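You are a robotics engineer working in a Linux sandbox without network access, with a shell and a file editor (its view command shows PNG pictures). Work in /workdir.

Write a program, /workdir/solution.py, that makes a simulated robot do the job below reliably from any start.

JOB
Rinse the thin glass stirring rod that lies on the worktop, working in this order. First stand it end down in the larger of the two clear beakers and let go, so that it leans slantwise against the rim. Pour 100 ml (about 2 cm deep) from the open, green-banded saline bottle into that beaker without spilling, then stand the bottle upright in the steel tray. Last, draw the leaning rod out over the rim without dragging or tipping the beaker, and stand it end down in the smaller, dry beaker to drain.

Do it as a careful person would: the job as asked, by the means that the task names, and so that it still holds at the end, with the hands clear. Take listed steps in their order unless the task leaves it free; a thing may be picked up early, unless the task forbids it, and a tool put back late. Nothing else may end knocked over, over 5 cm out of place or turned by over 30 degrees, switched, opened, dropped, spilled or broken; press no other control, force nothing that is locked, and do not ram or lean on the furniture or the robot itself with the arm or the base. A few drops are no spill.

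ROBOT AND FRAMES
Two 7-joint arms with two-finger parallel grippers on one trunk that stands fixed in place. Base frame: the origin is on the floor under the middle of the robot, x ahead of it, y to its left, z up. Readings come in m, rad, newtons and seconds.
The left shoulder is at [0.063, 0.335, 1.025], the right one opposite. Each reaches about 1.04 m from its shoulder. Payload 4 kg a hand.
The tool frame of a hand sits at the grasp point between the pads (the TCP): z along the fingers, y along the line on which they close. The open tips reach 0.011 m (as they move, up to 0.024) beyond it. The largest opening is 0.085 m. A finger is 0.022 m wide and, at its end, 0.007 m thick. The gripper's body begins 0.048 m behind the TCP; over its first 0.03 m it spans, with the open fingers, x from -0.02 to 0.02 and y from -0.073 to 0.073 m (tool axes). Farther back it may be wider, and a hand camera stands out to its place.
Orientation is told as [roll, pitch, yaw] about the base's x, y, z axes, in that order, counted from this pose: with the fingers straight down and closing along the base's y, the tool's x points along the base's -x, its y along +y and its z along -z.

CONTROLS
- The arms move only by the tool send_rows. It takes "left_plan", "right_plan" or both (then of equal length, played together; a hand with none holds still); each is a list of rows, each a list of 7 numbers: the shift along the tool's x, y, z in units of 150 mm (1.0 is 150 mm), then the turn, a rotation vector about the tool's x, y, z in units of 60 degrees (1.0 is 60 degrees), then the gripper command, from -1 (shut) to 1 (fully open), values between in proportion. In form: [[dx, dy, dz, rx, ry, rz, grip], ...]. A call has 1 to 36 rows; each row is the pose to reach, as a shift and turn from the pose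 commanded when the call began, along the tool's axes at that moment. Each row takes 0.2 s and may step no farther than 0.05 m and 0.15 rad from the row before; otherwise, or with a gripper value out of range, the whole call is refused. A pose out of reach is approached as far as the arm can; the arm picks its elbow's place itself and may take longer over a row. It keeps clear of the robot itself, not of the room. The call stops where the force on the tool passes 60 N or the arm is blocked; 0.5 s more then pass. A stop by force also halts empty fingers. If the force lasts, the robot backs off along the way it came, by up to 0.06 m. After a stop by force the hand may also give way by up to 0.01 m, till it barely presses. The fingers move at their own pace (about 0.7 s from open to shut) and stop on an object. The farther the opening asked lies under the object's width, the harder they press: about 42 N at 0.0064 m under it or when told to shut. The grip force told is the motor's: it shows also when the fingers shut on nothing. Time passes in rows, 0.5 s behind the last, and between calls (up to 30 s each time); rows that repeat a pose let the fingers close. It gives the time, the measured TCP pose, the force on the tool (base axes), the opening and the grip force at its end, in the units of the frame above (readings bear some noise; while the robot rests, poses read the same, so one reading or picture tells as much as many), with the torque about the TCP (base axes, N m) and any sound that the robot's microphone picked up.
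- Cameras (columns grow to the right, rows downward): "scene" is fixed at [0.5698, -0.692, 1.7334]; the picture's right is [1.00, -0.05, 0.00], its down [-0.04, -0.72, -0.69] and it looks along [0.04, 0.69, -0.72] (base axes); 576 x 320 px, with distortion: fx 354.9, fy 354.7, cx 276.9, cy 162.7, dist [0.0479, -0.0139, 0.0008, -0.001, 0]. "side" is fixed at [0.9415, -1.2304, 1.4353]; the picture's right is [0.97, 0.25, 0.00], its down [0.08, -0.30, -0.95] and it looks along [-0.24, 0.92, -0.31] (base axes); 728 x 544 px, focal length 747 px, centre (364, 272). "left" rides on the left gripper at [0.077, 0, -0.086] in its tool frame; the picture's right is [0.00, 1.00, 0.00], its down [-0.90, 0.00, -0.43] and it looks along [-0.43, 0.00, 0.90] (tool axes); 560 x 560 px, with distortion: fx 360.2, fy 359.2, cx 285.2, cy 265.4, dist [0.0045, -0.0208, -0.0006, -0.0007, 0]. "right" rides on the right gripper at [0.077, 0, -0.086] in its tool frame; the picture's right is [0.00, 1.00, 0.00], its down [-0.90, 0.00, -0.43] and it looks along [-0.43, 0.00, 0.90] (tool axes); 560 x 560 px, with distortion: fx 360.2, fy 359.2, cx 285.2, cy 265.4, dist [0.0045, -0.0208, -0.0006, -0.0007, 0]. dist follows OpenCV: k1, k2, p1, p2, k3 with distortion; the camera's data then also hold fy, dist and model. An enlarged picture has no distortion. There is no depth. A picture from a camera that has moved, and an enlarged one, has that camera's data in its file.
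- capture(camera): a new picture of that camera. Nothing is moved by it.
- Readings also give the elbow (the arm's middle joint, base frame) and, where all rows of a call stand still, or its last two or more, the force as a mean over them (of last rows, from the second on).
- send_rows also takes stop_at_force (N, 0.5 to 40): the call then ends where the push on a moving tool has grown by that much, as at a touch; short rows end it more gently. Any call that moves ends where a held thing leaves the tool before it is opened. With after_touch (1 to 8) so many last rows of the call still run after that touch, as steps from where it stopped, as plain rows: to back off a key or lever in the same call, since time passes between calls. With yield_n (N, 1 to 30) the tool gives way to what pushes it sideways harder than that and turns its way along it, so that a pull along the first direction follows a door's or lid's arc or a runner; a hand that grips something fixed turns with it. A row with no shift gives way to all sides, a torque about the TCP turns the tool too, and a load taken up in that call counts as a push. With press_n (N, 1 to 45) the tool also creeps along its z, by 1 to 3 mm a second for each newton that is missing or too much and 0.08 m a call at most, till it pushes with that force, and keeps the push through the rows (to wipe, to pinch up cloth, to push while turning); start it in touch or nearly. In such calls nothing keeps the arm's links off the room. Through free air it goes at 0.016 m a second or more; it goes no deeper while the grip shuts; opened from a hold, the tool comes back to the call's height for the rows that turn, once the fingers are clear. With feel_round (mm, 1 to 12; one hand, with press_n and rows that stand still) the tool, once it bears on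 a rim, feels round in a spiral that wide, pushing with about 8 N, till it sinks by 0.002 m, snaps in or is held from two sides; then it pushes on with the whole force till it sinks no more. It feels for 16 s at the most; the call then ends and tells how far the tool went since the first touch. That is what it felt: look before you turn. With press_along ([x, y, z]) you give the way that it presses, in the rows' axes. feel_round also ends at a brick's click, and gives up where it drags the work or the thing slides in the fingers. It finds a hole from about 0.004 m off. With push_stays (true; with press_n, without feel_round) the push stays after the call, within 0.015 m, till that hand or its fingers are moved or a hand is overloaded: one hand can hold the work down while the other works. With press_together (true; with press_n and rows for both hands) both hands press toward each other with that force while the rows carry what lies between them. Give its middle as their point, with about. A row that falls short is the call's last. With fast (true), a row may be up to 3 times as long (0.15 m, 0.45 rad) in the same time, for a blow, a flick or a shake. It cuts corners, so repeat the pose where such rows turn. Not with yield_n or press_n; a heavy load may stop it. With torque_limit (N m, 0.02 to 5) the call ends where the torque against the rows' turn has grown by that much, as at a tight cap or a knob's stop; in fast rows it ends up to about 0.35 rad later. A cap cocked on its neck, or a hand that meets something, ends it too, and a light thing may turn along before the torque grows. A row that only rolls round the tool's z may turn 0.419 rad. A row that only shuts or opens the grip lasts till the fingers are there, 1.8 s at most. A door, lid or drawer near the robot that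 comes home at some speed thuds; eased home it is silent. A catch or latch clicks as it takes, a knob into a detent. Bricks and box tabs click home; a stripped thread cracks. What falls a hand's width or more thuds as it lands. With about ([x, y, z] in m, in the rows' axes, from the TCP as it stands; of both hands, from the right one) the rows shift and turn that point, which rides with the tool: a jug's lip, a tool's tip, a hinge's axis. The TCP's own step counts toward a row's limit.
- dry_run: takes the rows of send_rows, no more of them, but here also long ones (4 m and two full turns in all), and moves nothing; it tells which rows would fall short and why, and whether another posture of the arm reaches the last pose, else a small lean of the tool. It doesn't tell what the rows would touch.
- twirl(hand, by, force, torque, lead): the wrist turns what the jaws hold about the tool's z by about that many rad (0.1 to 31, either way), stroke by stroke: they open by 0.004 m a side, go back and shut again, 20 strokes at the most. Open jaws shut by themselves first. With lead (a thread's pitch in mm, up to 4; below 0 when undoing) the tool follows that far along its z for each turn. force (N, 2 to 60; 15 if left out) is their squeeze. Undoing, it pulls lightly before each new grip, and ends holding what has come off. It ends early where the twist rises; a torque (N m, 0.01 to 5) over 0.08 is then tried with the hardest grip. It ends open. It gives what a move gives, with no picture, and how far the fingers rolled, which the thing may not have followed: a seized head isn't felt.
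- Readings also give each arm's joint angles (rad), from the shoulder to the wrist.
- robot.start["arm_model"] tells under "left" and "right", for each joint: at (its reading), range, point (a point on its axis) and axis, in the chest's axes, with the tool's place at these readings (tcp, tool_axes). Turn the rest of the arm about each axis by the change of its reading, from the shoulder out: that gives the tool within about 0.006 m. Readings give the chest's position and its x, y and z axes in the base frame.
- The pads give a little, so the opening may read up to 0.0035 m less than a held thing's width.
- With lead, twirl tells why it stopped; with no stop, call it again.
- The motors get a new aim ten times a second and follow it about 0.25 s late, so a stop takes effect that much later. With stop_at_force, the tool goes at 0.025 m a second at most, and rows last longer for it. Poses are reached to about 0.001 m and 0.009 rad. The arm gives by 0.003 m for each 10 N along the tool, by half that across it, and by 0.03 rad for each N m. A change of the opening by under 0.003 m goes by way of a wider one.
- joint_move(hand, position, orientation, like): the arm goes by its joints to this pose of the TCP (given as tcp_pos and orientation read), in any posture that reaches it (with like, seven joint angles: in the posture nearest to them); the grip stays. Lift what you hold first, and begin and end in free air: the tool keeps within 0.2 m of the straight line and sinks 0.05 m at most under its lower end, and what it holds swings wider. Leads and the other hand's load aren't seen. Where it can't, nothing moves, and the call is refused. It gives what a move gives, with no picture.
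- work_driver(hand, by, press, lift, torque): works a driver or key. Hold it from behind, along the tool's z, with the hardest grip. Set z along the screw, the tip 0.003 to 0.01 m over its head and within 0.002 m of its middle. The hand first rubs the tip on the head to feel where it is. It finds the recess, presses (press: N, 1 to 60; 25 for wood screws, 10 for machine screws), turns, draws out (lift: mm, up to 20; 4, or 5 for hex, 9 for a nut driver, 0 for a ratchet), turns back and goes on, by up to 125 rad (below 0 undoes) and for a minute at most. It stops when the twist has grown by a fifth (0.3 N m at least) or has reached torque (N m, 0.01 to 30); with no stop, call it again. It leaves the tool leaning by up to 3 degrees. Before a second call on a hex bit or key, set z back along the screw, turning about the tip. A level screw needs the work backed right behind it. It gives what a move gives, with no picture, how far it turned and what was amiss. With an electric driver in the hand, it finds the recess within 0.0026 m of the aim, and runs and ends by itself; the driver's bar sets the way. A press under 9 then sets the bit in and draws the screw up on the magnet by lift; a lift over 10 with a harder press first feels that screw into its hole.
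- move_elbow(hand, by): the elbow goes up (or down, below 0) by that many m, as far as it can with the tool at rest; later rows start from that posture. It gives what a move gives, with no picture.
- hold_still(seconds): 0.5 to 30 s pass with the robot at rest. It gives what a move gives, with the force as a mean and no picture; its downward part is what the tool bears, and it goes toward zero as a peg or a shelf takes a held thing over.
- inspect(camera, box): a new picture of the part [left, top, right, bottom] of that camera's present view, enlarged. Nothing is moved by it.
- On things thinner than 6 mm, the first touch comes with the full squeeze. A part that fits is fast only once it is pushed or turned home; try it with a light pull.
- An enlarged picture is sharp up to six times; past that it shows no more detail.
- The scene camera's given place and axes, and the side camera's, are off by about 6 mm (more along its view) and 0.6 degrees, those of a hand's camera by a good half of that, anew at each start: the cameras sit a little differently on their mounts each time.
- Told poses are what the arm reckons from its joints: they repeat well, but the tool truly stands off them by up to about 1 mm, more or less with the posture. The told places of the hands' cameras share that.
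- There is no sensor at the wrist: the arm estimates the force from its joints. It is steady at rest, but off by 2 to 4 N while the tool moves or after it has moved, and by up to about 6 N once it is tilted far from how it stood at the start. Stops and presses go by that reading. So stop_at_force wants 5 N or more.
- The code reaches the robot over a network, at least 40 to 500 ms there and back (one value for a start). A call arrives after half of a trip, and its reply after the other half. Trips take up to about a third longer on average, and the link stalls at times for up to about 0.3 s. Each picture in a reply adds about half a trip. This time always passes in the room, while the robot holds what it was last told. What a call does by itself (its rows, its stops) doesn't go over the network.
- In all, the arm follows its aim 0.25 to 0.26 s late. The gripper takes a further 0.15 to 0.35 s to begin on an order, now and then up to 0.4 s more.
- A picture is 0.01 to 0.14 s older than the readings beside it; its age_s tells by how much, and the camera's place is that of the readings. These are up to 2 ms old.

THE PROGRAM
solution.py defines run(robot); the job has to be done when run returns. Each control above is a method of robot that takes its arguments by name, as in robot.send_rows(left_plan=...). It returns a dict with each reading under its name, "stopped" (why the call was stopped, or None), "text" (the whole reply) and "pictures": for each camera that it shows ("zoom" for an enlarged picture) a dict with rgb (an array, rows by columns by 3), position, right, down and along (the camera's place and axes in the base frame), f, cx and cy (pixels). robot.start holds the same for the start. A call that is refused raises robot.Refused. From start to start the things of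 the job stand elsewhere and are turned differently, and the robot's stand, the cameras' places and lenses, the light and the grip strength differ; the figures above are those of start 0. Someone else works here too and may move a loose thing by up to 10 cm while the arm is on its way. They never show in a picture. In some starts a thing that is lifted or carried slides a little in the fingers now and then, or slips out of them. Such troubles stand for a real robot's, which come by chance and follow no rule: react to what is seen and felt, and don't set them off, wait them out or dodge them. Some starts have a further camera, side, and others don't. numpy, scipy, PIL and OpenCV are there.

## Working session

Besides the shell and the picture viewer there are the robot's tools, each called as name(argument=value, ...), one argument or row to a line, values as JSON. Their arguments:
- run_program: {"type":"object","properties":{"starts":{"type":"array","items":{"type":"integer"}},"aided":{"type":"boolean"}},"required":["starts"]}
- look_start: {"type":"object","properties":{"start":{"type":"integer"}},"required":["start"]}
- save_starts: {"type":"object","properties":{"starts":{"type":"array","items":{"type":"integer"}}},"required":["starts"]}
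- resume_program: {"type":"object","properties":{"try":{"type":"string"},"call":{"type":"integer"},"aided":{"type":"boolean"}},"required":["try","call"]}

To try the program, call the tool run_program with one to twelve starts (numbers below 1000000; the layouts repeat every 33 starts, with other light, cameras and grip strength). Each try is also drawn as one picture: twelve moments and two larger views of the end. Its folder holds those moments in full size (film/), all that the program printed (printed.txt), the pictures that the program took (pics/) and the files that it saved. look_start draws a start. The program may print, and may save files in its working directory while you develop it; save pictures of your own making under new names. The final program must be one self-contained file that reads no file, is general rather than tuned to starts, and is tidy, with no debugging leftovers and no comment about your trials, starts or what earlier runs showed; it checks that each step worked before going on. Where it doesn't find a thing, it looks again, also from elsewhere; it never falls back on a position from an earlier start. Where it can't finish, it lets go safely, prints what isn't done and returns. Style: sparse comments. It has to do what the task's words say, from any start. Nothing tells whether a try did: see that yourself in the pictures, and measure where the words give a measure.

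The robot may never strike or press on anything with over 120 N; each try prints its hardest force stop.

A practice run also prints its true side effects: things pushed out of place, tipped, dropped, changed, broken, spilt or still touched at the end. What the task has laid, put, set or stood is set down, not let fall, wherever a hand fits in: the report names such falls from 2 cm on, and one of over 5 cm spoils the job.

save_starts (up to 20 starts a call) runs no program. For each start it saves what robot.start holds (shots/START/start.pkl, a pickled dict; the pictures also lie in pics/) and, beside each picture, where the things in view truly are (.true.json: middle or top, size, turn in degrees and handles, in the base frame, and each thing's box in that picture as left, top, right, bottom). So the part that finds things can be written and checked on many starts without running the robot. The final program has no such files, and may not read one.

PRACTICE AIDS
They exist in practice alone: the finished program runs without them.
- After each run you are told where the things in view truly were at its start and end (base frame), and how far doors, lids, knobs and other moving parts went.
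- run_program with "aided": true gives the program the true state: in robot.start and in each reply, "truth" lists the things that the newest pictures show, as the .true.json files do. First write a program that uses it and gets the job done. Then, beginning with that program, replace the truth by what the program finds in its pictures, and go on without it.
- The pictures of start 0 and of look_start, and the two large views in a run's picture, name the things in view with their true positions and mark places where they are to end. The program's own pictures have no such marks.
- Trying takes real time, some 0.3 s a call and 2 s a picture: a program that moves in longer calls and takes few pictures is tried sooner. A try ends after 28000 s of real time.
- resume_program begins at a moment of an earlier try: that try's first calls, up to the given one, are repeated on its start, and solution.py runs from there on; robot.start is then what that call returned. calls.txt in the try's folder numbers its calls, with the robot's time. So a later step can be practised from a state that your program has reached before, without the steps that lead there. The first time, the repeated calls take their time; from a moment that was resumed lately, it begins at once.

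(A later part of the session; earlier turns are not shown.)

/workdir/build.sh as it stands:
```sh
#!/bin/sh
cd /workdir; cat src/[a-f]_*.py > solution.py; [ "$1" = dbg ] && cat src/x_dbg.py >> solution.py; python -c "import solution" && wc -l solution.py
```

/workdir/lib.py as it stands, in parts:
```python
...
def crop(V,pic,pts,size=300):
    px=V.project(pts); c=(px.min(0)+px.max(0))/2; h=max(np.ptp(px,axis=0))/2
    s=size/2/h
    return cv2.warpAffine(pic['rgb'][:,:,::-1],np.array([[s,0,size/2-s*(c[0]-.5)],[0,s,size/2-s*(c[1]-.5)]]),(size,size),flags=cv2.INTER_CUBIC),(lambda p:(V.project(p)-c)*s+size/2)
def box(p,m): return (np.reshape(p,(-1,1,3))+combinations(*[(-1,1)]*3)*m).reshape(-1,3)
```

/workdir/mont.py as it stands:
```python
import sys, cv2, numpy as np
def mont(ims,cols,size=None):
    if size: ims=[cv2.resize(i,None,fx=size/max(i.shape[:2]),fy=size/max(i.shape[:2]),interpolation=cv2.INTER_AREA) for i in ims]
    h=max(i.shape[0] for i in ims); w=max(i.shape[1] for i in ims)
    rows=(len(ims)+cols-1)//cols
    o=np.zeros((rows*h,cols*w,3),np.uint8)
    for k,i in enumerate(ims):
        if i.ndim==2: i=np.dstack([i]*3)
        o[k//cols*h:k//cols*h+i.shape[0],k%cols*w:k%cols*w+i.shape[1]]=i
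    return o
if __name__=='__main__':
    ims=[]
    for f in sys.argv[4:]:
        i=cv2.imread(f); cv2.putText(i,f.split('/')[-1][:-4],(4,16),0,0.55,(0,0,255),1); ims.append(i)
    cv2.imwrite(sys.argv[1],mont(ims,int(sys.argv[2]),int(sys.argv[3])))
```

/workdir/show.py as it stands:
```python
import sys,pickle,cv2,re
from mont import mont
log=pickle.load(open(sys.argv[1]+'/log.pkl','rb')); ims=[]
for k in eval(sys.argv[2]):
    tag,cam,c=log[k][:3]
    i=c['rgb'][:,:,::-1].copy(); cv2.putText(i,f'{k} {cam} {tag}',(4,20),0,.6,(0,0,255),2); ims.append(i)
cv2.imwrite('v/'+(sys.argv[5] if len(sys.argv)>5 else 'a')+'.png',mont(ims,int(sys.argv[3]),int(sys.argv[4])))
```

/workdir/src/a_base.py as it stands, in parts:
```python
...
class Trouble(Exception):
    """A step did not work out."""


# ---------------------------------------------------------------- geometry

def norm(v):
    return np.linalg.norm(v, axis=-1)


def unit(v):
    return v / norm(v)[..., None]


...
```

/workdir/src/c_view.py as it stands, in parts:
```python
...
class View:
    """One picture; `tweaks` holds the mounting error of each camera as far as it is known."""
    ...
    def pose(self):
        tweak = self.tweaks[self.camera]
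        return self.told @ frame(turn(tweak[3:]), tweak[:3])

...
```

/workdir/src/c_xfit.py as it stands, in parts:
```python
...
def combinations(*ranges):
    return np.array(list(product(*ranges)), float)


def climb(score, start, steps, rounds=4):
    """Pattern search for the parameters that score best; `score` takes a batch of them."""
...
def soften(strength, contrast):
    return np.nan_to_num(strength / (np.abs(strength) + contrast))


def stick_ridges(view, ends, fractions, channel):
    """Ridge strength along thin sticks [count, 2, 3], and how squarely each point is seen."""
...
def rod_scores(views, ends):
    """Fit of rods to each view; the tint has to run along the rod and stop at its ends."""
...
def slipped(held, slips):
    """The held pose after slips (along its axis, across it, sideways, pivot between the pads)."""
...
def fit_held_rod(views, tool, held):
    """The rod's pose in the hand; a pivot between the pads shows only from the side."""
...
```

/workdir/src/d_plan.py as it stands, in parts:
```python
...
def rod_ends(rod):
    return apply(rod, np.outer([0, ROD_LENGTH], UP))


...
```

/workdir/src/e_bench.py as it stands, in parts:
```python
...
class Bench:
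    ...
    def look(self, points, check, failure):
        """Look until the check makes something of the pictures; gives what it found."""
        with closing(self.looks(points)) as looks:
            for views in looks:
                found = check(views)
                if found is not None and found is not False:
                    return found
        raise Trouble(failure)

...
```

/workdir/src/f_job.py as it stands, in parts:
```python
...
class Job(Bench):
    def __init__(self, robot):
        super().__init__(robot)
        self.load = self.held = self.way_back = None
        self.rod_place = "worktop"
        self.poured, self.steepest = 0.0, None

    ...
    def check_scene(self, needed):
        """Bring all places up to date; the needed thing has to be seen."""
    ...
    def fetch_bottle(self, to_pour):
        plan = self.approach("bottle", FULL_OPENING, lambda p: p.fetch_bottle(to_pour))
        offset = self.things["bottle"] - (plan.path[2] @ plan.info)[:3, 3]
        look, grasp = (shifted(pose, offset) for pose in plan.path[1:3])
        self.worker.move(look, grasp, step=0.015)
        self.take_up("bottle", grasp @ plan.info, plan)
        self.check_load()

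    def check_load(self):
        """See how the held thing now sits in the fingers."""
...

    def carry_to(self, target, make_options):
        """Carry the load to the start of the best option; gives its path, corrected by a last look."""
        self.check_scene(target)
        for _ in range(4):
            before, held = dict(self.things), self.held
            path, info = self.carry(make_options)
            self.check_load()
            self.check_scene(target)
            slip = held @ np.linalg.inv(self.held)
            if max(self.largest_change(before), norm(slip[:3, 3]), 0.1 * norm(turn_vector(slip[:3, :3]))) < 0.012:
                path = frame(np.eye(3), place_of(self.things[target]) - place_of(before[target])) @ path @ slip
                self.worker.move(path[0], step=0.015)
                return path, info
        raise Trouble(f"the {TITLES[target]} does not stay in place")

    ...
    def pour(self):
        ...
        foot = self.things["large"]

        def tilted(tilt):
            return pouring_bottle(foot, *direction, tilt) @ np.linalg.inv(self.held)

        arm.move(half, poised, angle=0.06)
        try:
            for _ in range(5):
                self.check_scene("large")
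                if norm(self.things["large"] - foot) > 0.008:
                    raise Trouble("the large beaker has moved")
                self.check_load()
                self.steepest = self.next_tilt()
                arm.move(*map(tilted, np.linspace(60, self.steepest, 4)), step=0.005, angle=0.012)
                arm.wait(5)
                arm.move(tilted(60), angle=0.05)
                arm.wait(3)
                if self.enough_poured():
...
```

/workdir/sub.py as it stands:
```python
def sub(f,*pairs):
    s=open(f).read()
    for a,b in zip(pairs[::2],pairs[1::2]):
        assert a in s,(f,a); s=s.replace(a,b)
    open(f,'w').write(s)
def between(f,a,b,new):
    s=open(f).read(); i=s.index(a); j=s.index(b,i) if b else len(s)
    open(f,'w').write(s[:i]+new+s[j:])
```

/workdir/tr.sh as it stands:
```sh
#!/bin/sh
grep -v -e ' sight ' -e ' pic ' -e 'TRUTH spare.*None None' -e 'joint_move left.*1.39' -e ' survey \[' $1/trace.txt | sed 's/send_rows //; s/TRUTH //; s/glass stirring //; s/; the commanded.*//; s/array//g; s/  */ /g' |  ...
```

View /workdir/v/a.png

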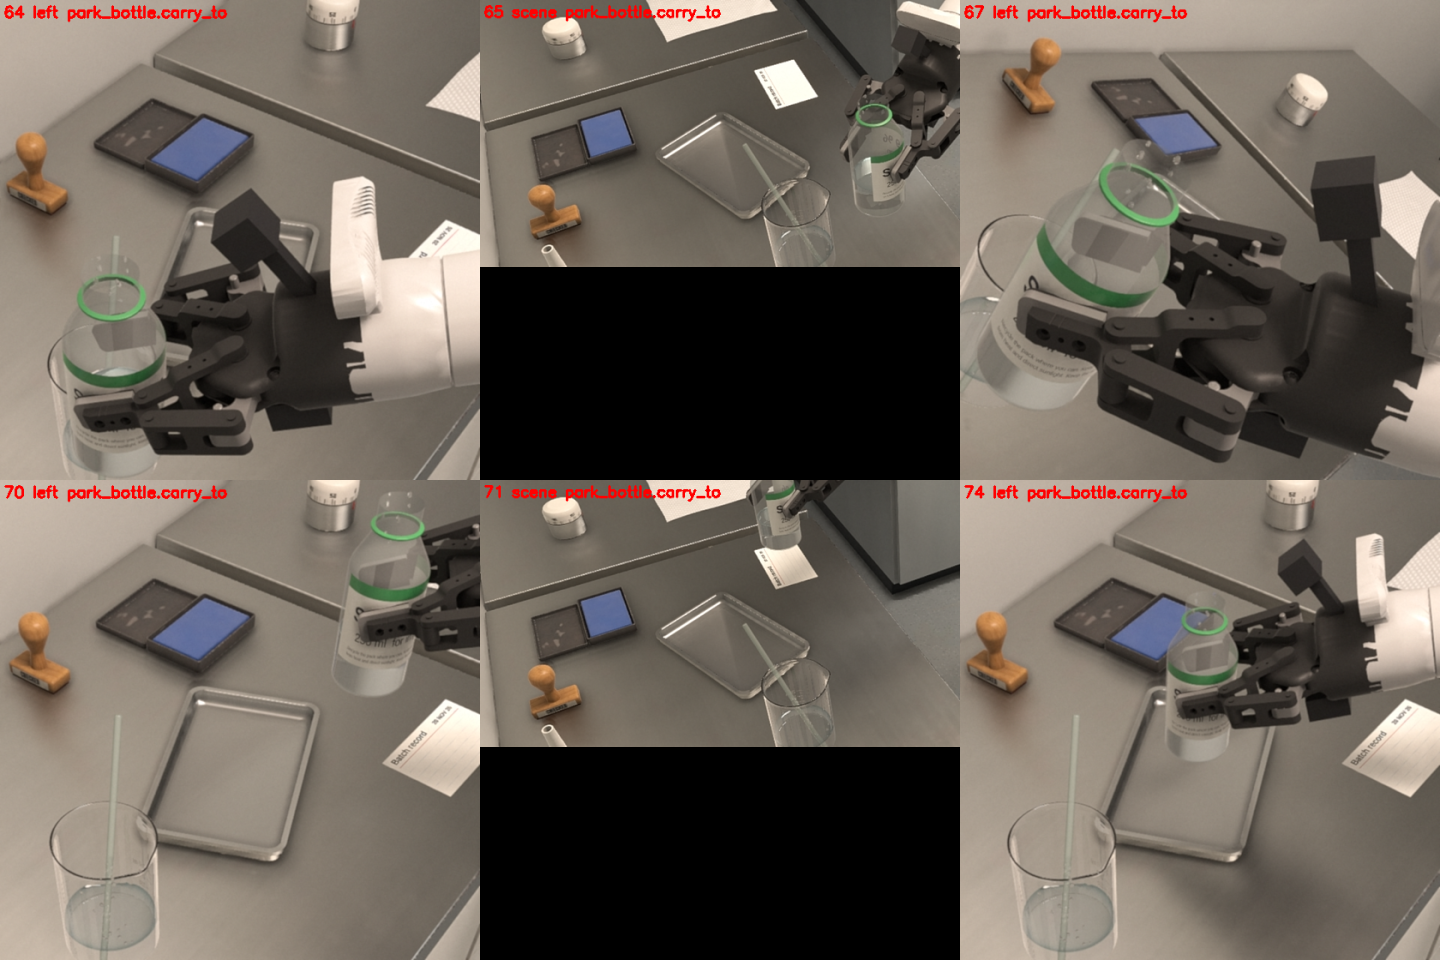

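```bash
cd /workdir && python - <<'E'
from sub import *
sub('src/f_job.py','''            self.check_load()
            self.check_scene(target)
''','''            self.check_load()
            self.check_target(target)
''','''    def carry_to(self''','''    def check_target(self, name):
        """A thing that was seen before the carry, and twice not after it, is hidden by the hand."""
        try:
            self.check_scene(name)
        except Unseen:
            if name not in self.hidden:
                self.hidden.add(name)
                raise

    def carry_to(self''','''                self.check_scene("large")
''','''                self.check_target("large")
''','''        self.rod_place = "worktop"
''','''        self.rod_place, self.hidden = "worktop", set()
''')
sub('src/e_bench.py','raise Trouble(failure)','raise Unseen(failure)')
sub('src/a_base.py','''    """A step did not work out."""
''','''    """A step did not work out."""


class Unseen(Trouble):
    """No picture showed what was looked for."""
''')
E
./build.sh dbg
```

```text
1513 solution.py
```

run_program(
  starts=[89,90,91,92,93,94,95,96,97,98],
  aided=true,
)

```text
start 89: the program ran to its end; ended at 421 s after 234 calls; force stops 0; side effects: none; picture: runs/012_start89/film.png
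truly, at the start (base frame, m): glass stirring rod middle [0.7, -0.18, 0.873], turned 180.0 degrees; waste beaker middle [0.741, 0.001, 0.927], turned 7.0 degrees; saline bottle middle [0.672, 0.257, 0.941], turned 13.0 degrees; spare steel tray top [0.833, -0.2, 0.873], turned -170.0 degrees; lab beaker middle [0.84, 0.125, 0.917], turned -132.0 degrees
truly, at the end (base frame, m): glass stirring rod middle [0.761, 0.005, 0.96], turned 7.0 degrees; waste beaker middle [0.741, 0.001, 0.927], turned 7.0 degrees; saline bottle middle [0.836, -0.197, 0.945], turned 14.0 degrees; spare steel tray top [0.833, -0.2, 0.873], turned -170.0 degrees; lab beaker middle [0.84, 0.125, 0.917], turned -132.0 degrees; water dispenser pump middle [0.837, 0.26, 1.075], slid to -0.0 (shut 0.0, open 0.024); water dispenser bottle middle [0.85, 0.26, 0.958], turned 180.0 degrees; spare steel tray middle [0.833, -0.2, 0.879], turned -170.0 degrees; bottle cap middle [0.97, 0.08, 0.878], turned 180.0 degrees; measuring cylinder middle [1.07, 0.15, 0.995], turned 180.0 degrees; funnel middle [1.05, -0.05, 0.932], turned 180.0 degrees
truly, parts that move: water dispenser pump slides from 0 (shut) to 24 (open) mm: -0 at the start, -0 to -0 on the way, -0 at the end; right checking bench door turns from 0 (shut) to 108 (open) degrees: 0 at the start, 0 to 0 on the way, 0 at the end
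In the beaker: 54 ml
In the beaker: 94 ml
Could not stand the rod in the small beaker: the rod was not seen in the hand
Could not stand the rod in the small beaker: the small beaker does not stay in place
Could not stand the rod in the small beaker: the rod was not seen in the hand
Could not stand the rod in the small beaker: the rod was not seen in the hand
Could not stand the rod in the small beaker: the rod was not seen in the hand
Not done: stand the rod in the small beaker

start 90: the program ran to its end; ended at 302 s after 156 calls; force stops 0; side effects: none; picture: runs/012_start90/film.png
truly, at the start (base frame, m): glass stirring rod middle [0.7, -0.23, 0.873], turned 180.0 degrees; waste beaker middle [0.769, -0.118, 0.927], turned -174.0 degrees; saline bottle middle [0.647, 0.001, 0.941], turned 102.0 degrees; spare steel tray top [0.9, -0.272, 0.873], turned -90.0 degrees; lab beaker middle [0.869, 0.029, 0.917], turned -21.0 degrees
truly, at the end (base frame, m): glass stirring rod middle [0.875, 0.003, 0.959], turned -41.0 degrees; waste beaker middle [0.769, -0.118, 0.927], turned -174.0 degrees; saline bottle middle [0.897, -0.273, 0.945], turned 111.0 degrees; spare steel tray top [0.9, -0.272, 0.873], turned -90.0 degrees; lab beaker middle [0.869, 0.029, 0.917], turned -21.0 degrees; water dispenser pump middle [0.837, 0.21, 1.075], slid to -0.0 (shut 0.0, open 0.024); water dispenser bottle middle [0.85, 0.21, 0.958], turned 180.0 degrees; bottle cap middle [0.97, 0.03, 0.878], turned -180.0 degrees; measuring cylinder middle [1.07, 0.1, 0.995], turned -180.0 degrees; funnel middle [1.05, -0.1, 0.932], turned 180.0 degrees; spare steel tray middle [0.9, -0.272, 0.879], turned -90.0 degrees
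truly, parts that move: water dispenser pump slides from 0 (shut) to 24 (open) mm: -0 at the start, -0 to -0 on the way, -0 at the end; right checking bench door turns from 0 (shut) to 108 (open) degrees: 0 at the start, 0 to 0 on the way, 0 at the end
In the beaker: 52 ml
In the beaker: 88 ml
In the beaker: 101 ml
Done

start 91: the program ran to its end; ended at 282 s after 153 calls; force stops 0; side effects: none; picture: runs/012_start91/film.png
truly, at the start (base frame, m): glass stirring rod middle [0.65, -0.13, 0.873], turned 180.0 degrees; waste beaker middle [0.745, 0.036, 0.927], turned -129.0 degrees; saline bottle middle [0.582, 0.192, 0.941], turned 149.0 degrees; spare steel tray top [0.765, -0.211, 0.873], turned 68.0 degrees; lab beaker middle [0.804, 0.197, 0.917], turned -29.0 degrees
truly, at the end (base frame, m): glass stirring rod middle [0.8, 0.172, 0.96], turned -56.0 degrees; waste beaker middle [0.745, 0.036, 0.927], turned -129.0 degrees; saline bottle middle [0.77, -0.208, 0.945], turned 116.0 degrees; spare steel tray top [0.765, -0.211, 0.873], turned 68.0 degrees; lab beaker middle [0.804, 0.197, 0.917], turned -29.0 degrees; water dispenser pump middle [0.787, 0.31, 1.075], slid to -0.0 (shut 0.0, open 0.024); water dispenser bottle middle [0.8, 0.31, 0.958], turned 180.0 degrees; bottle cap middle [0.92, 0.13, 0.878], turned 180.0 degrees; measuring cylinder middle [1.02, 0.2, 0.995], turned 180.0 degrees; funnel middle [1.0, 0.0, 0.932], turned 180.0 degrees; spare steel tray middle [0.765, -0.211, 0.879], turned 68.0 degrees
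truly, parts that move: water dispenser pump slides from 0 (shut) to 24 (open) mm: -0 at the start, -0 to -0 on the way, -0 at the end; right checking bench door turns from 0 (shut) to 108 (open) degrees: 0 at the start, 0 to 0 on the way, 0 at the end; left checking bench door turns from 0 (shut) to 108 (open) degrees: 0 at the start, 0 to 0 on the way, 0 at the end
In the beaker: 45 ml
In the beaker: 104 ml
Done

start 92: the program ran to its end; ended at 356 s after 157 calls; force stops 0; side effects: none; picture: runs/012_start92/film.png
truly, at the start (base frame, m): glass stirring rod middle [0.65, -0.13, 0.873], turned 180.0 degrees; waste beaker middle [0.588, 0.117, 0.927], turned 15.0 degrees; saline bottle middle [0.64, 0.227, 0.941], turned -46.0 degrees; spare steel tray top [0.85, -0.172, 0.873], turned -90.0 degrees; lab beaker middle [0.815, 0.18, 0.917], turned -25.0 degrees
truly, at the end (base frame, m): glass stirring rod middle [0.82, 0.155, 0.959], turned 8.0 degrees; waste beaker middle [0.588, 0.117, 0.927], turned 15.0 degrees; saline bottle middle [0.858, -0.155, 0.945], turned -5.0 degrees; spare steel tray top [0.85, -0.172, 0.873], turned -90.0 degrees; lab beaker middle [0.815, 0.18, 0.917], turned -25.0 degrees; water dispenser pump middle [0.787, 0.31, 1.075], slid to -0.0 (shut 0.0, open 0.024); water dispenser bottle middle [0.8, 0.31, 0.958], turned 180.0 degrees; bottle cap middle [0.92, 0.13, 0.878], turned 180.0 degrees; measuring cylinder middle [1.02, 0.2, 0.995], turned 180.0 degrees; funnel middle [1.0, 0.0, 0.932], turned 180.0 degrees; spare steel tray middle [0.85, -0.172, 0.879], turned -90.0 degrees
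truly, parts that move: water dispenser pump slides from 0 (shut) to 24 (open) mm: -0 at the start, -0 to -0 on the way, -0 at the end; right checking bench door turns from 0 (shut) to 108 (open) degrees: 0 at the start, 0 to 0 on the way, 0 at the end
In the beaker: 45 ml
In the beaker: 90 ml
In the beaker: 101 ml
Done

start 93: the program ran to its end; ended at 339 s after 156 calls; force stops 0; side effects: none; picture: runs/012_start93/film.png
truly, at the start (base frame, m): glass stirring rod middle [0.65, -0.18, 0.873], turned 180.0 degrees; waste beaker middle [0.674, -0.005, 0.927], turned 139.0 degrees; saline bottle middle [0.677, 0.233, 0.941], turned 128.0 degrees; spare steel tray top [0.85, -0.222, 0.873], turned -90.0 degrees; lab beaker middle [0.79, 0.122, 0.917], turned 174.0 degrees
truly, at the end (base frame, m): glass stirring rod middle [0.792, 0.097, 0.96], turned -26.0 degrees; waste beaker middle [0.674, -0.005, 0.927], turned 139.0 degrees; saline bottle middle [0.85, -0.217, 0.945], turned 116.0 degrees; spare steel tray top [0.85, -0.222, 0.873], turned -90.0 degrees; lab beaker middle [0.79, 0.122, 0.917], turned 174.0 degrees; water dispenser pump middle [0.787, 0.26, 1.075], slid to -0.0 (shut 0.0, open 0.024); water dispenser bottle middle [0.8, 0.26, 0.958], turned 180.0 degrees; bottle cap middle [0.92, 0.08, 0.878], turned 180.0 degrees; measuring cylinder middle [1.02, 0.15, 0.995], turned 180.0 degrees; funnel middle [1.0, -0.05, 0.932], turned 180.0 degrees; spare steel tray middle [0.85, -0.222, 0.879], turned -90.0 degrees
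truly, parts that move: water dispenser pump slides from 0 (shut) to 24 (open) mm: -0 at the start, -0 to -0 on the way, -0 at the end; right checking bench door turns from 0 (shut) to 108 (open) degrees: 0 at the start, 0 to 0 on the way, 0 at the end
In the beaker: 47 ml
In the beaker: 81 ml
In the beaker: 109 ml
Done

start 94: the program ran to its end; ended at 333 s after 155 calls; force stops 0; side effects: none; picture: runs/012_start94/film.png
truly, at the start (base frame, m): glass stirring rod middle [0.65, -0.23, 0.873], turned 180.0 degrees; waste beaker middle [0.594, -0.041, 0.927], turned 94.0 degrees; saline bottle middle [0.653, 0.283, 0.941], turned -176.0 degrees; spare steel tray top [0.787, -0.292, 0.873], turned 103.0 degrees; lab beaker middle [0.793, 0.088, 0.917], turned 100.0 degrees
truly, at the end (base frame, m): glass stirring rod middle [0.797, 0.063, 0.958], turned -33.0 degrees; waste beaker middle [0.594, -0.041, 0.927], turned 94.0 degrees; saline bottle middle [0.789, -0.291, 0.945], turned 135.0 degrees; spare steel tray top [0.787, -0.292, 0.873], turned 103.0 degrees; lab beaker middle [0.793, 0.088, 0.917], turned 100.0 degrees; water dispenser pump middle [0.787, 0.21, 1.075], slid to -0.0 (shut 0.0, open 0.024); water dispenser bottle middle [0.8, 0.21, 0.958], turned 180.0 degrees; bottle cap middle [0.92, 0.03, 0.878], turned 180.0 degrees; measuring cylinder middle [1.02, 0.1, 0.995], turned 180.0 degrees; funnel middle [1.0, -0.1, 0.932], turned 180.0 degrees
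truly, parts that move: water dispenser pump slides from 0 (shut) to 24 (open) mm: -0 at the start, -0 to -0 on the way, -0 at the end; right checking bench door turns from 0 (shut) to 108 (open) degrees: 0 at the start, 0 to 0 on the way, 0 at the end
In the beaker: 62 ml
In the beaker: 90 ml
In the beaker: 102 ml
Done

start 95: the program ran to its end; ended at 308 s after 156 calls; force stops 0; side effects: none; picture: runs/012_start95/film.png
truly, at the start (base frame, m): glass stirring rod middle [0.65, -0.23, 0.873], turned 180.0 degrees; waste beaker middle [0.746, -0.085, 0.927], turned 174.0 degrees; saline bottle middle [0.641, -0.026, 0.941], turned 124.0 degrees; spare steel tray top [0.81, -0.25, 0.873], turned -88.0 degrees; lab beaker middle [0.803, 0.025, 0.917], turned 17.0 degrees
truly, at the end (base frame, m): glass stirring rod middle [0.799, 0.05, 0.959], turned -3.0 degrees; waste beaker middle [0.746, -0.085, 0.927], turned 174.0 degrees; saline bottle middle [0.809, -0.249, 0.945], turned 124.0 degrees; spare steel tray top [0.81, -0.25, 0.873], turned -88.0 degrees; lab beaker middle [0.803, 0.025, 0.917], turned 17.0 degrees; water dispenser pump middle [0.787, 0.21, 1.075], slid to -0.0 (shut 0.0, open 0.024); water dispenser bottle middle [0.8, 0.21, 0.958], turned 180.0 degrees; bottle cap middle [0.92, 0.03, 0.878], turned 180.0 degrees; measuring cylinder middle [1.02, 0.1, 0.995], turned 180.0 degrees; funnel middle [1.0, -0.1, 0.932], turned 180.0 degrees
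truly, parts that move: water dispenser pump slides from 0 (shut) to 24 (open) mm: -0 at the start, -0 to -0 on the way, -0 at the end; right checking bench door turns from 0 (shut) to 108 (open) degrees: 0 at the start, 0 to 0 on the way, 0 at the end
In the beaker: 54 ml
In the beaker: 91 ml
In the beaker: 97 ml
Done

start 96: the program ran to its end; ended at 309 s after 144 calls; force stops 0; side effects: none; picture: runs/012_start96/film.png
truly, at the start (base frame, m): glass stirring rod middle [0.65, -0.18, 0.873], turned 180.0 degrees; waste beaker middle [0.728, -0.042, 0.927], turned -133.0 degrees; saline bottle middle [0.696, 0.1, 0.941], turned -168.0 degrees; spare steel tray top [0.85, -0.222, 0.873], turned -90.0 degrees; lab beaker middle [0.8, 0.075, 0.917], turned -10.0 degrees
truly, at the end (base frame, m): glass stirring rod middle [0.797, 0.098, 0.959], turned -1.0 degrees; waste beaker middle [0.728, -0.042, 0.927], turned -133.0 degrees; saline bottle middle [0.855, -0.222, 0.945], turned -165.0 degrees; spare steel tray top [0.85, -0.222, 0.873], turned -90.0 degrees; lab beaker middle [0.801, 0.074, 0.917], turned -10.0 degrees; water dispenser pump middle [0.787, 0.26, 1.075], slid to -0.0 (shut 0.0, open 0.024); water dispenser bottle middle [0.8, 0.26, 0.958], turned 180.0 degrees; bottle cap middle [0.92, 0.08, 0.878], turned 180.0 degrees; measuring cylinder middle [1.02, 0.15, 0.995], turned 180.0 degrees; funnel middle [1.0, -0.05, 0.932], turned 180.0 degrees
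truly, parts that move: water dispenser pump slides from 0 (shut) to 24 (open) mm: -0 at the start, -0 to -0 on the way, -0 at the end; right checking bench door turns from 0 (shut) to 108 (open) degrees: 0 at the start, 0 to 0 on the way, 0 at the end
In the beaker: 44 ml
In the beaker: 104 ml
Done

start 97: the program ran to its end; ended at 292 s after 156 calls; force stops 0; side effects: none; picture: runs/012_start97/film.png
truly, at the start (base frame, m): glass stirring rod middle [0.65, -0.23, 0.873], turned 180.0 degrees; waste beaker middle [0.772, -0.08, 0.927], turned 180.0 degrees; saline bottle middle [0.642, 0.13, 0.941], turned -96.0 degrees; spare steel tray top [0.85, -0.272, 0.873], turned -90.0 degrees; lab beaker middle [0.819, 0.032, 0.917], turned -75.0 degrees
truly, at the end (base frame, m): glass stirring rod middle [0.812, 0.057, 0.958], turned 68.0 degrees; waste beaker middle [0.772, -0.08, 0.927], turned 180.0 degrees; saline bottle middle [0.849, -0.27, 0.945], turned -85.0 degrees; spare steel tray top [0.85, -0.272, 0.873], turned -90.0 degrees; lab beaker middle [0.819, 0.032, 0.917], turned -75.0 degrees; water dispenser pump middle [0.787, 0.21, 1.075], slid to -0.0 (shut 0.0, open 0.024); water dispenser bottle middle [0.8, 0.21, 0.958], turned 180.0 degrees; bottle cap middle [0.92, 0.03, 0.878], turned 180.0 degrees; measuring cylinder middle [1.02, 0.1, 0.995], turned 180.0 degrees; funnel middle [1.0, -0.1, 0.932], turned 180.0 degrees
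truly, parts that move: water dispenser pump slides from 0 (shut) to 24 (open) mm: -0 at the start, -0 to -0 on the way, -0 at the end; right checking bench door turns from 0 (shut) to 108 (open) degrees: 0 at the start, 0 to 0 on the way, 0 at the end
In the beaker: 50 ml
In the beaker: 91 ml
In the beaker: 99 ml
Done

start 98: the program ran to its end; ended at 321 s after 144 calls; force stops 0; side effects: none; picture: runs/012_start98/film.png
truly, at the start (base frame, m): glass stirring rod middle [0.65, -0.18, 0.873], turned 180.0 degrees; waste beaker middle [0.743, -0.021, 0.927], turned -137.0 degrees; saline bottle middle [0.709, 0.112, 0.941], turned -164.0 degrees; spare steel tray top [0.821, -0.207, 0.873], turned -175.0 degrees; lab beaker middle [0.836, 0.142, 0.917], turned -18.0 degrees
truly, at the end (base frame, m): glass stirring rod middle [0.833, 0.123, 0.959], turned -119.0 degrees; waste beaker middle [0.742, -0.02, 0.927], turned -135.0 degrees; saline bottle middle [0.821, -0.205, 0.945], turned -165.0 degrees; spare steel tray top [0.821, -0.207, 0.873], turned -175.0 degrees; lab beaker middle [0.838, 0.147, 0.917], turned -17.0 degrees; water dispenser pump middle [0.787, 0.26, 1.075], slid to -0.0 (shut 0.0, open 0.024); water dispenser bottle middle [0.8, 0.26, 0.958], turned 180.0 degrees; bottle cap middle [0.92, 0.08, 0.878], turned 180.0 degrees; measuring cylinder middle [1.02, 0.15, 0.995], turned 180.0 degrees; funnel middle [1.0, -0.05, 0.932], turned 180.0 degrees; spare steel tray middle [0.821, -0.207, 0.879], turned -175.0 degrees
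truly, parts that move: water dispenser pump slides from 0 (shut) to 24 (open) mm: -0 at the start, -0 to -0 on the way, -0 at the end; right checking bench door turns from 0 (shut) to 108 (open) degrees: 0 at the start, 0 to 0 on the way, 0 at the end
In the beaker: 44 ml
In the beaker: 94 ml
Done
```

```bash
cd /workdir && python ev.py '012_*'; ./tr.sh runs/012_start89 200 | awk '/drain_rod.take_up/{f=1} f' | grep -v joint_move | head -48
```

```text
012_start89 54 ml | 94 ml | !!stand the rod in the small beaker: the rod was not seen in the hand | !!stand the rod in the small beaker: the small beaker does not stay in place | !!stand the rod in the small beaker: the rod was not seen in the hand | !!stand the rod in the small beaker: the rod was not seen in the hand | !!stand the rod in the small beaker: the rod was not seen in the hand | Not done: stand the rod in the small beaker
012_start90 52 ml | 88 ml | 101 ml | Done
012_start91 45 ml | 104 ml | Done
012_start92 45 ml | 90 ml | 101 ml | #113 SLIDE bottle [-7. -1.  0.] | Done
012_start93 47 ml | #88 SLIDE bottle [-4.  1.  1.] | 81 ml | 109 ml | #112 SLIDE bottle [-4. -2. -1.] | Done
012_start94 62 ml | 90 ml | 102 ml | Done
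012_start95 54 ml | 91 ml | 97 ml | Done
012_start96 44 ml | 104 ml | #100 SLIDE bottle [-10.  -1.  -1.] | Done
012_start97 50 ml | 91 ml | 99 ml | Done
012_start98 44 ml | 94 ml | #137 SHIFT lab [2. 5. 0.] tilt 0 | Done
124 t238 right drain_rod.take_up [0.7972, 0.004, 1.0238] w 0.0057 F [0.2, -0.7, 1.6] 
125 t241 right drain_rod.take_up [0.8311, 0.0044, 1.1632] w 0.0057 F [-0.6, 0.9, 0.8] 
 rod [0.795 0.003 1.099] yaw 6.0 tilt 32 [1.013, 1.186] in tool [-0.074 0.001 0.004]
 carry 2.8 120 z [ 0.537 0.807 -0.246] 0.3s
129 t248 right drain_rod.carry_to [0.7932, 0.1939, 1.1459] w 0.0057 F [0.0, 2.3, -0.2] 
 rod [0.814 0.166 1.082] yaw 62.0 tilt 30 [0.993, 1.171] in tool [-0.073 -0. 0.004]
 fit_rod [0.351 0.252 0.038] mid [0.822 0.182 1.081] dir [-0.344 0.26 0.902] 0.8s
 fit_held_rod [-0.172 -0.001 0.007 0.028 0. 0.007] -> False 0.8s
 fit_rod [0.289 0.235 0.039] mid [0.813 0.166 1.083] dir [-0.232 0.462 0.856] 0.9s
 fit_held_rod [-0.172 -0.001 0.007 0.028 0. 0.007] -> False 0.9s
 fit_rod [0.411 0.246 0.04 ] mid [0.824 0.186 1.082] dir [-0.364 0.242 0.9 ] 0.8s
 fit_held_rod [-0.172 -0.001 0.007 0.028 0. 0.007] -> False 0.8s
PRINT Could not stand the rod in the small beaker: the rod was not seen in the hand
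142 t271 hold_still right recover [0.7931, 0.194, 1.1456] w 0.0057 F [-1.0, 3.1, -2.9] 
143 t275 right recover [0.7134, -0.2472, 1.1464] w 0.0057 F [-1.1, 2.8, -1.5] 
 rod [ 0.734 -0.275 1.082] yaw 62.0 tilt 30 [0.993, 1.171] in tool [-0.073 -0. 0.004]
 carry 2.5 120 z [ 0.537 0.807 -0.246] 0.4s
147 t283 right drain_rod.carry_to [0.7936, 0.1937, 1.144] w 0.0057 F [-1.6, 4.2, -2.1] 
 rod [0.814 0.166 1.08 ] yaw 62.0 tilt 30 [0.991, 1.168] in tool [-0.073 -0. 0.004]
 fit_rod [0.343 0.261 0.042] mid [0.822 0.182 1.079] dir [-0.34 0.265 0.902] 0.8s
 fit_held_rod [-0.172 -0.001 0.007 0.028 0. 0.007] -> (([-0.166, -0.002, 0.041, 0.03 , 0.001, 0.003]), ([-0.068, -0.001, 0.022])) 0.8s
 carry 1.6 120 z [ 0.577 0.708 -0.408] 0.5s
154 t288 right drain_rod.carry_to [0.7925, 0.1924, 1.145] w 0.0057 F [-0.7, 2.3, -1.3] 
 rod [0.806 0.152 1.085] yaw 56.0 tilt 37 [1.003, 1.168] in tool [-0.073 -0. 0.004]
 fit_rod [0.307 0.287 0.178] mid [0.807 0.154 1.086] dir [-0.158 0.584 0.796] 0.8s
 fit_held_rod [-0.166 -0.002 0.041 0.03 0.001 0.003] -> (([-0.171, -0. , 0.006, 0.029, -0. , 0.005]), ([-0.071, -0. , 0.006])) 0.8s
 carry 1.4 120 z [ 0.539 0.803 -0.254] 0.4s
161 t294 right drain_rod.carry_to [0.7943, 0.196, 1.1433] w 0.0057 F [-0.7, 1.9, -1.1] 
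 rod [0.814 0.168 1.079] yaw 62.0 tilt 30 [0.99, 1.168] in tool [-0.073 -0. 0.004]
 fit_rod [0.352 0.274 0.033] mid [0.823 0.183 1.079] dir [-0.325 0.285 0.902] 0.9s
 fit_held_rod [-0.171 -0. 0.006 0.029 -0. 0.005] -> (([-0.167, -0.001, 0.038, 0.03 , 0.001, 0.004]), ([-0.068, 0. , 0.021])) 0.9s
 carry 1.6 120 z [ 0.574 0.718 -0.393] 0.5s
168 t300 right drain_rod.carry_to [0.7924, 0.1929, 1.1444] w 0.0057 F [1.5, 2.2, -0.7] 
 rod [0.807 0.155 1.083] yaw 57.0 tilt 36 [1.0, 1.167] in tool [-0.073 -0. 0.005]
 fit_rod [0.402 0.265 0.04 ] mid [0.823 0.182 1.078] dir [-0.341 0.285 0.896] 0.8s
 fit_held_rod [-0.167 -0.001 0.038 0.03 0.001 0.004] -> (([-0.159, -0.001, 0.069, 0.029, 0. , 0.002]), ([-0.065, -0.001, 0.035])) 0.9s
PRINT Could not stand the rod in the small beaker: the small beaker does not stay in place
175 t305 hold_still right recover [0.7923, 0.1928, 1.1445] w 0.0057 F [1.6, 2.5, -0.8] 
176 t310 right recover [0.7114, -0.2476, 1.1467] w 0.0057 F [0.4, 1.6, -0.9] 
 rod [ 0.725 -0.286 1.086] yaw 57.0 tilt 36 [1.002, 1.169] in tool [-0.073 -0.001 0.004]
 carry 2.0 140 z [ 0.556 0.722 -0.412] 0.8s
180 t318 right drain_rod.carry_to [0.7698, 0.1703, 1.1464] w 0.0057 F [-0.9, 2.3, -2.2] 
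 rod [0.788 0.129 1.088] yaw 58.0 tilt 39 [1.008, 1.168] in tool [-0.074 -0. 0.004]
 fit_rod [0.497 0.019 0.009] mid [0.8 0.149 1.082] dir [-0.327 0.436 0.838] 0.8s
 fit_held_rod [-0.159 -0.001 0.069 0.029 0. 0.002] -> False 0.8s
 fit_rod [0.464 0.206 0.029] mid [0.801 0.154 1.083] dir [-0.36 0.372 0.855] 0.9s
 fit_held_rod [-0.159 -0.001 0.069 0.029 0. 0.002] -> False 0.9s
 fit_rod [0.487 0.031 0.01 ] mid [0.8 0.15 1.082] dir [-0.337 0.422 0.842] 0.8s
```

```bash
cd /workdir && ./tr.sh runs/012_start98 200 | awk '/drain_rod.approach/{f=1} f' | grep -v joint_move | head -40; grep -E "liquid_scores|fit_held_bottle|In the beaker|TRUTH saline.*tilt [8-9][0-9]" runs/012_start93/trace.txt -h | sed 's/  */ /g; s/in tool.*//' | cut -c1-130; grep " pic .*drain_rod.carry_to.check_load" runs/012_start89/trace.txt | cut -d' ' -f3-5 | xargs
```

```text
115 t274 right drain_rod.approach [0.7076, -0.1433, 1.1797] w 0.0352 F [-4.2, -0.5, 2.0] 
 fit_rod [0.057 0.505 0.006] mid [ 0.744 -0.041 0.96 ] dir [ 0.019 -0.553 0.833] 0.5s
119 t280 right drain_rod.approach [0.7073, -0.1426, 1.0308] w 0.0348 F [-3.2, -0.6, 3.9] 
 fit_rod [0.28 0.517 0.051] mid [ 0.743 -0.04 0.961] dir [ 0.004 -0.531 0.847] 0.5s
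123 t287 right drain_rod [0.7393, -0.0855, 1.0233] w 0.0348 F [-4.0, -3.8, 3.3] 
124 t289 right drain_rod.take_up [0.7392, -0.0848, 1.0239] w 0.0056 F [-3.6, -3.5, 3.6] 
 waste beaker [ 0.742 -0.02 0.928] yaw -135.0 tilt 0 [0.87, 0.985] in tool [-0.092 0.001 0.07 ]
125 t292 right drain_rod.take_up [0.7378, -0.1183, 1.1609] w 0.0056 F [-3.2, -1.5, 1.8] 
 rod [ 0.741 -0.073 1.098] yaw -51.0 tilt 32 [1.01, 1.185] in tool [-0.06 -0. 0.049]
 carry 1.8 260 z [ 0.858 0.148 -0.492] 0.7s
129 t300 right drain_rod.carry_to [0.8142, 0.0552, 1.1463] w 0.0056 F [-0.5, 1.8, 0.0] 
 rod [0.827 0.094 1.079] yaw -119.0 tilt 31 [0.991, 1.167] in tool [-0.061 -0.001 0.05 ]
 fit_rod [0.257 0.548 0.039] mid [0.826 0.087 1.088] dir [-0.068 -0.496 0.866] 0.9s
 fit_held_rod [-0.141 0.001 0.107 0.023 -0.001 -0.008] -> (([-0.135, 0.002, 0.099, 0.031, 0. , -0.012]), ([-0.052, 0.001, 0.044])) 0.9s
136 t307 right drain_rod.carry_to [0.8144, 0.0619, 1.1381] w 0.0056 F [-1.6, 1.6, 0.7] 
 rod [0.828 0.1 1.071] yaw -119.0 tilt 31 [0.983, 1.159] in tool [-0.061 -0. 0.049]
137 t310 right drain_rod [0.8196, 0.0858, 1.0269] w 0.0056 F [-1.6, -3.2, 6.5] 
 rod [0.834 0.124 0.96 ] yaw -119.0 tilt 31 [0.873, 1.048] in tool [-0.061 0. 0.05 ]
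 lab beaker [0.838 0.147 0.917] yaw -17.0 tilt 0 [0.87, 0.965] in tool [-0.101 0.002 0.077]
138 t313 right drain_rod.let_go [0.8195, 0.086, 1.0269] w 0.0348 F [-1.7, -2.0, 2.5] 
 rod [0.833 0.123 0.959] yaw -119.0 tilt 32 [0.873, 1.046] in tool [-0.061 0.002 0.049]
139 t315 right drain_rod.let_go [0.7629, 0.0771, 1.051] w 0.0348 F [0.8, 1.2, 2.6] 
 record MOVED small [0.838 0.147 0.869] w 0.68 0.0s
 fit_rod [0.27 0.463 0.056] mid [0.833 0.123 0.958] dir [-0.09 -0.534 0.841] 0.5s
143 t320 right drain_rod [0.7633, 0.0769, 1.1709] w 0.0348 F [-0.3, 1.2, 1.2] 
PRINT Done
 fit_held_bottle mid [ 0. -0.001 0.002] diff [ 0.002 0. -0. -0. 0.013 0. ] 0.3s
 fit_held_bottle mid [ 0.001 -0.001 0.002] diff [ 0. 0. 0.001 -0. 0. 0. ] 0.2s
 fit_held_bottle mid [-0. -0. 0.002] diff [-0.001 -0.001 -0.001 -0. 0. 0. ] 0.3s
 liquid_scores scene 0.60 at 0.0102 w 0.0048 0.0s
PRINT In the beaker: 47 ml
 fit_held_bottle mid [ 0. -0. 0.002] diff [ 0. 0. -0. -0. 0.004 0. ] 0.3s
 TRUTH saline bottle [0.608 0.06 1.014] yaw 69.0 tilt 84 [0.97, 1.058] 
 liquid_scores scene 0.54 at 0.0174 w 0.0062 0.0s
PRINT In the beaker: 81 ml
 fit_held_bottle mid [ 0. -0. 0.002] diff [-0. -0. 0. -0. -0. -0.] 0.2s
 TRUTH saline bottle [0.607 0.062 1.014] yaw 63.0 tilt 85 [0.972, 1.056] 
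 liquid_scores scene 0.51 at 0.0234 w 0.0056 0.0s
PRINT In the beaker: 109 ml
 fit_held_bottle mid [-0.007 -0. 0.001] diff [-0.001 0. -0.007 0. -0.035 -0. ] 0.3s
75 right 360 76 left 1406 77 scene 1351 78 right 360 79 left 1005 80 scene 1351 81 right 360 82 left 834 83 scene 1351 87 right 360 88 left 1416 89 scene 1371 93 right 360 94 left 1415 95 scene 1371 99 right 360 100 left 1406 101 scene 1371 105 right 360 106 left 1406 107 scene 1371 114 right 360 115 left 1407 116 scene 1346 117 right 360 118 left 1031 119 scene 1346 120 right 360 121 left 926 122 scene 1346 126 right 360 127 left 1417 128 scene 1327 129 right 360 130 left 1031 131 scene 1327 132 right 360 133 left 930 134 scene 1327 138 right 360 139 left 1417 140 scene 1327 141 right 360 142 left 1037 143 scene 1327 144 right 360 145 left 934 146 scene 1327
```

```bash
cd /workdir && python show.py runs/012_start89 '[75,76,77,79,82,115,118,121]' 4 450
```

```text
(no output)
```

View /workdir/v/a.png

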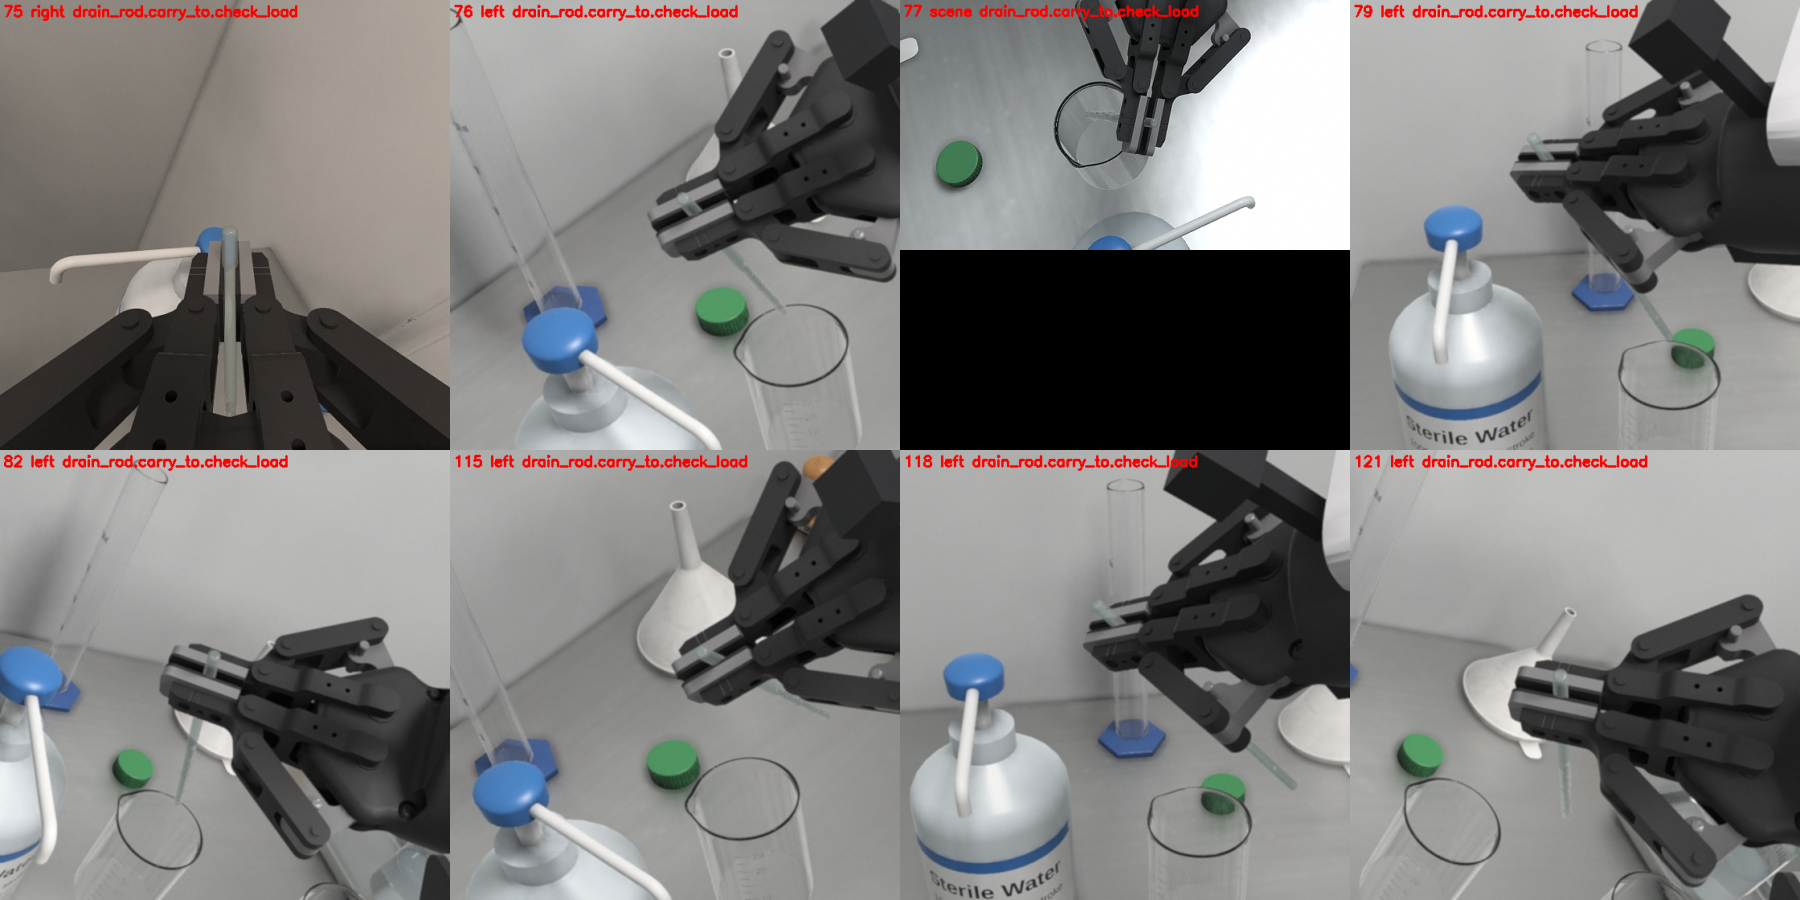

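```bash
cd /workdir && cat > t8.py <<'E'
from lib import *
D=[]
for d in sorted(glob.glob('runs/01[012]_*')):
    log=pickle.load(open(d+'/log.pkl','rb')); tw=log[-1][6]; nom={}; T=None
    for k,e in enumerate(log):
        for t in e[3] or []:
            if 'rod' in t['name']: T=t
        if '_rod.carry_to.check_load' in e[0]:
            w=list(e[4])[0]
            if e[1]==w:
                nom.setdefault(e[0],e[7]); D.append(dict(run=d[-2:],k=k,tool=e[4][w],held=nom[e[0]],pics=[],tw=tw))
            D[-1]['pics'].append((e[1],e[2])); D[-1]['T']=T
pickle.dump(D,open('/tmp/heldrod.pkl','wb')); print(len(D))
E
python t8.py
python - <<'E'
from sub import *
between('src/c_xfit.py','def fit_held_rod','def fit_held_bottle','''def fit_held_rod(views, tool, held):
    """The rod's pose in the hand: the hand's own view shows its top, the others how it has pivoted."""
    own, *others = views
    askance = np.array([min(2.5 * abs(unit(view.pose[:3, 3] - tool[:3, 3]) @ tool[:3, 1]), 1) for view in others])

    def shaft(slips):
        scores = askance @ rod_scores(others, rod_ends(tool @ slipped(held, slips))).clip(0.04)
        return scores - 1500 * norm(slips[:, 1:3]) ** 2 - np.minimum(0.3 * np.abs(slips[:, 3]), 0.12)

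    def top(slips):
        fractions = np.linspace(0.97, 1.03, 12)
        strength, _ = stick_ridges(own, rod_ends(tool @ slipped(held, slips)), fractions, "green")
        return soften(strength, 3) @ np.sign(1 - fractions) / 6 - 8 * np.abs(slips[:, 0])

    slips = combinations([0], (-0.003, 0, 0.003), (-0.003, 0, 0.003), np.radians(np.arange(-84, 85)))
    best = climb(shaft, slips[np.argmax(shaft(slips))], np.array([0, 0.002, 0.002, 0.01]))
    slips = best * [1, 0, 0, 1] + np.outer(np.arange(-0.024, 0.012, 0.001), [1, 0, 0, 0])
    return slipped(held, slips)[np.argmax(top(slips))] if shaft(best[None])[0] > 0.17 else None


''')
E
cat > t9.py <<'E'
from lib import *
D=pickle.load(open('/tmp/heldrod.pkl','rb')); rng=np.random.default_rng(1); mode=int(sys.argv[1]); E=[]
for d in D:
    V=[View(c,p,d['tw']) for c,p in d['pics']]; T=d['T']; c=np.array(T['centre'])
    held=d['held']
    if mode: held=slipped(held,np.array([[rng.uniform(0,.012),0,0,rng.normal()*.15]]))[0]
    r=fit_held_rod(V,d['tool'],held)
    def err(h):
        e=rod_ends(d['tool']@h); v=(e.mean(0)-c)@d['tool'][:3,:3]; a=h[:3,2]
        return np.round(1000*np.array([v@a,v@np.cross(Y,a),v[1],e[0,2]-.0016-T['foot_top_z'][0]]))
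    if r is None: print(d['run'],d['k'],'None'); continue
    E.append(np.r_[err(r),err(held)])
    if np.abs(err(r)).max()>4: print(d['run'],d['k'],err(r),'prior',err(held))
E=np.array(E); print(len(E),'mean',E.mean(0),'sd',E.std(0))
E
python t9.py 1 > /tmp/o1 & python t9.py 0; wait; cat /tmp/o1
```

```text
75
72 49 [8. 0. 1. 7.] prior [-1.  1.  1. -1.]
80 75 [-11.   3.  -1.  -8.] prior [-1.  5. -1.  2.]
81 89 None
87 82 [-10.  -2.   0.  -8.] prior [-1. -2.  0. -1.]
88 82 [11. -0. -0. 10.] prior [-0. -0. -0.  1.]
89 99 [  4. -16.   0.  -0.] prior [ 1. -3.  0.  1.]
89 105 [-6. -3.  0. -4.] prior [ 0. -3.  0.  1.]
98 75 [13. -2.  0. 11.] prior [ 2. -2.  0.  1.]
74 mean [ 0.78 -0.99 -0.15  1.04 -0.04 -0.72 -0.15  0.49] sd [3.28 2.27 1.05 2.73 1.59 1.61 1.05 1.55]
72 49 [ 9. -0.  1.  8.] prior [ 6. -5.  1. 12.]
80 19 [ 7.  0. -1.  6.] prior [ 3. 12. -1. -8.]
80 75 [-11.   3.  -1.  -8.] prior [ 6.  4. -0.  7.]
81 89 None
87 82 [-10.  -2.   0.  -8.] prior [ -1. -12.   0.  -1.]
88 82 [15.  1. -0. 14.] prior [10.  5. -0. 11.]
89 99 [  4. -16.   0.  -0.] prior [0. 0. 0. 2.]
89 105 [-6. -3.  0. -4.] prior [ 0. 21.  0. 33.]
91 81 [ 8. -1.  1.  7.] prior [ 6. 13.  1. -4.]
98 75 [15. -2.  0. 12.] prior [ 1. 12.  0.  4.]
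74 mean [ 1.42 -1.01 -0.15  1.57  4.95  0.51 -0.14  5.85] sd [3.77 2.4  1.05 3.13 3.78 9.06 1.04 7.67]
```

```bash
cd /workdir && cat > t10.py <<'E'
from lib import *
D=pickle.load(open('/tmp/heldrod.pkl','rb')); ims=[]
bad=[('72',49),('80',75),('87',82),('88',82),('98',75),('89',105),('80',19),('91',81),('81',89)]
for d in [d for d in D if (d['run'],d['k']) in bad]+D[1:40:3][:9]:
    c,p=d['pics'][0]; V=View(c,p,d['tw']); e=rod_ends(d['tool']@d['held'])
    im,pr=crop(V,p,box(e[1],.018),300); cv2.circle(im,tuple(pr(e[1]).astype(int)+[20,0]),2,(0,0,255),-1)
    cv2.putText(im,f"{d['run']} {d['k']}",(4,16),0,.5,(255,0,0),1); ims.append(im)
cv2.imwrite('v/a.png',mont(ims,6,300))
E
python t10.py
```

```text
(no output)
```

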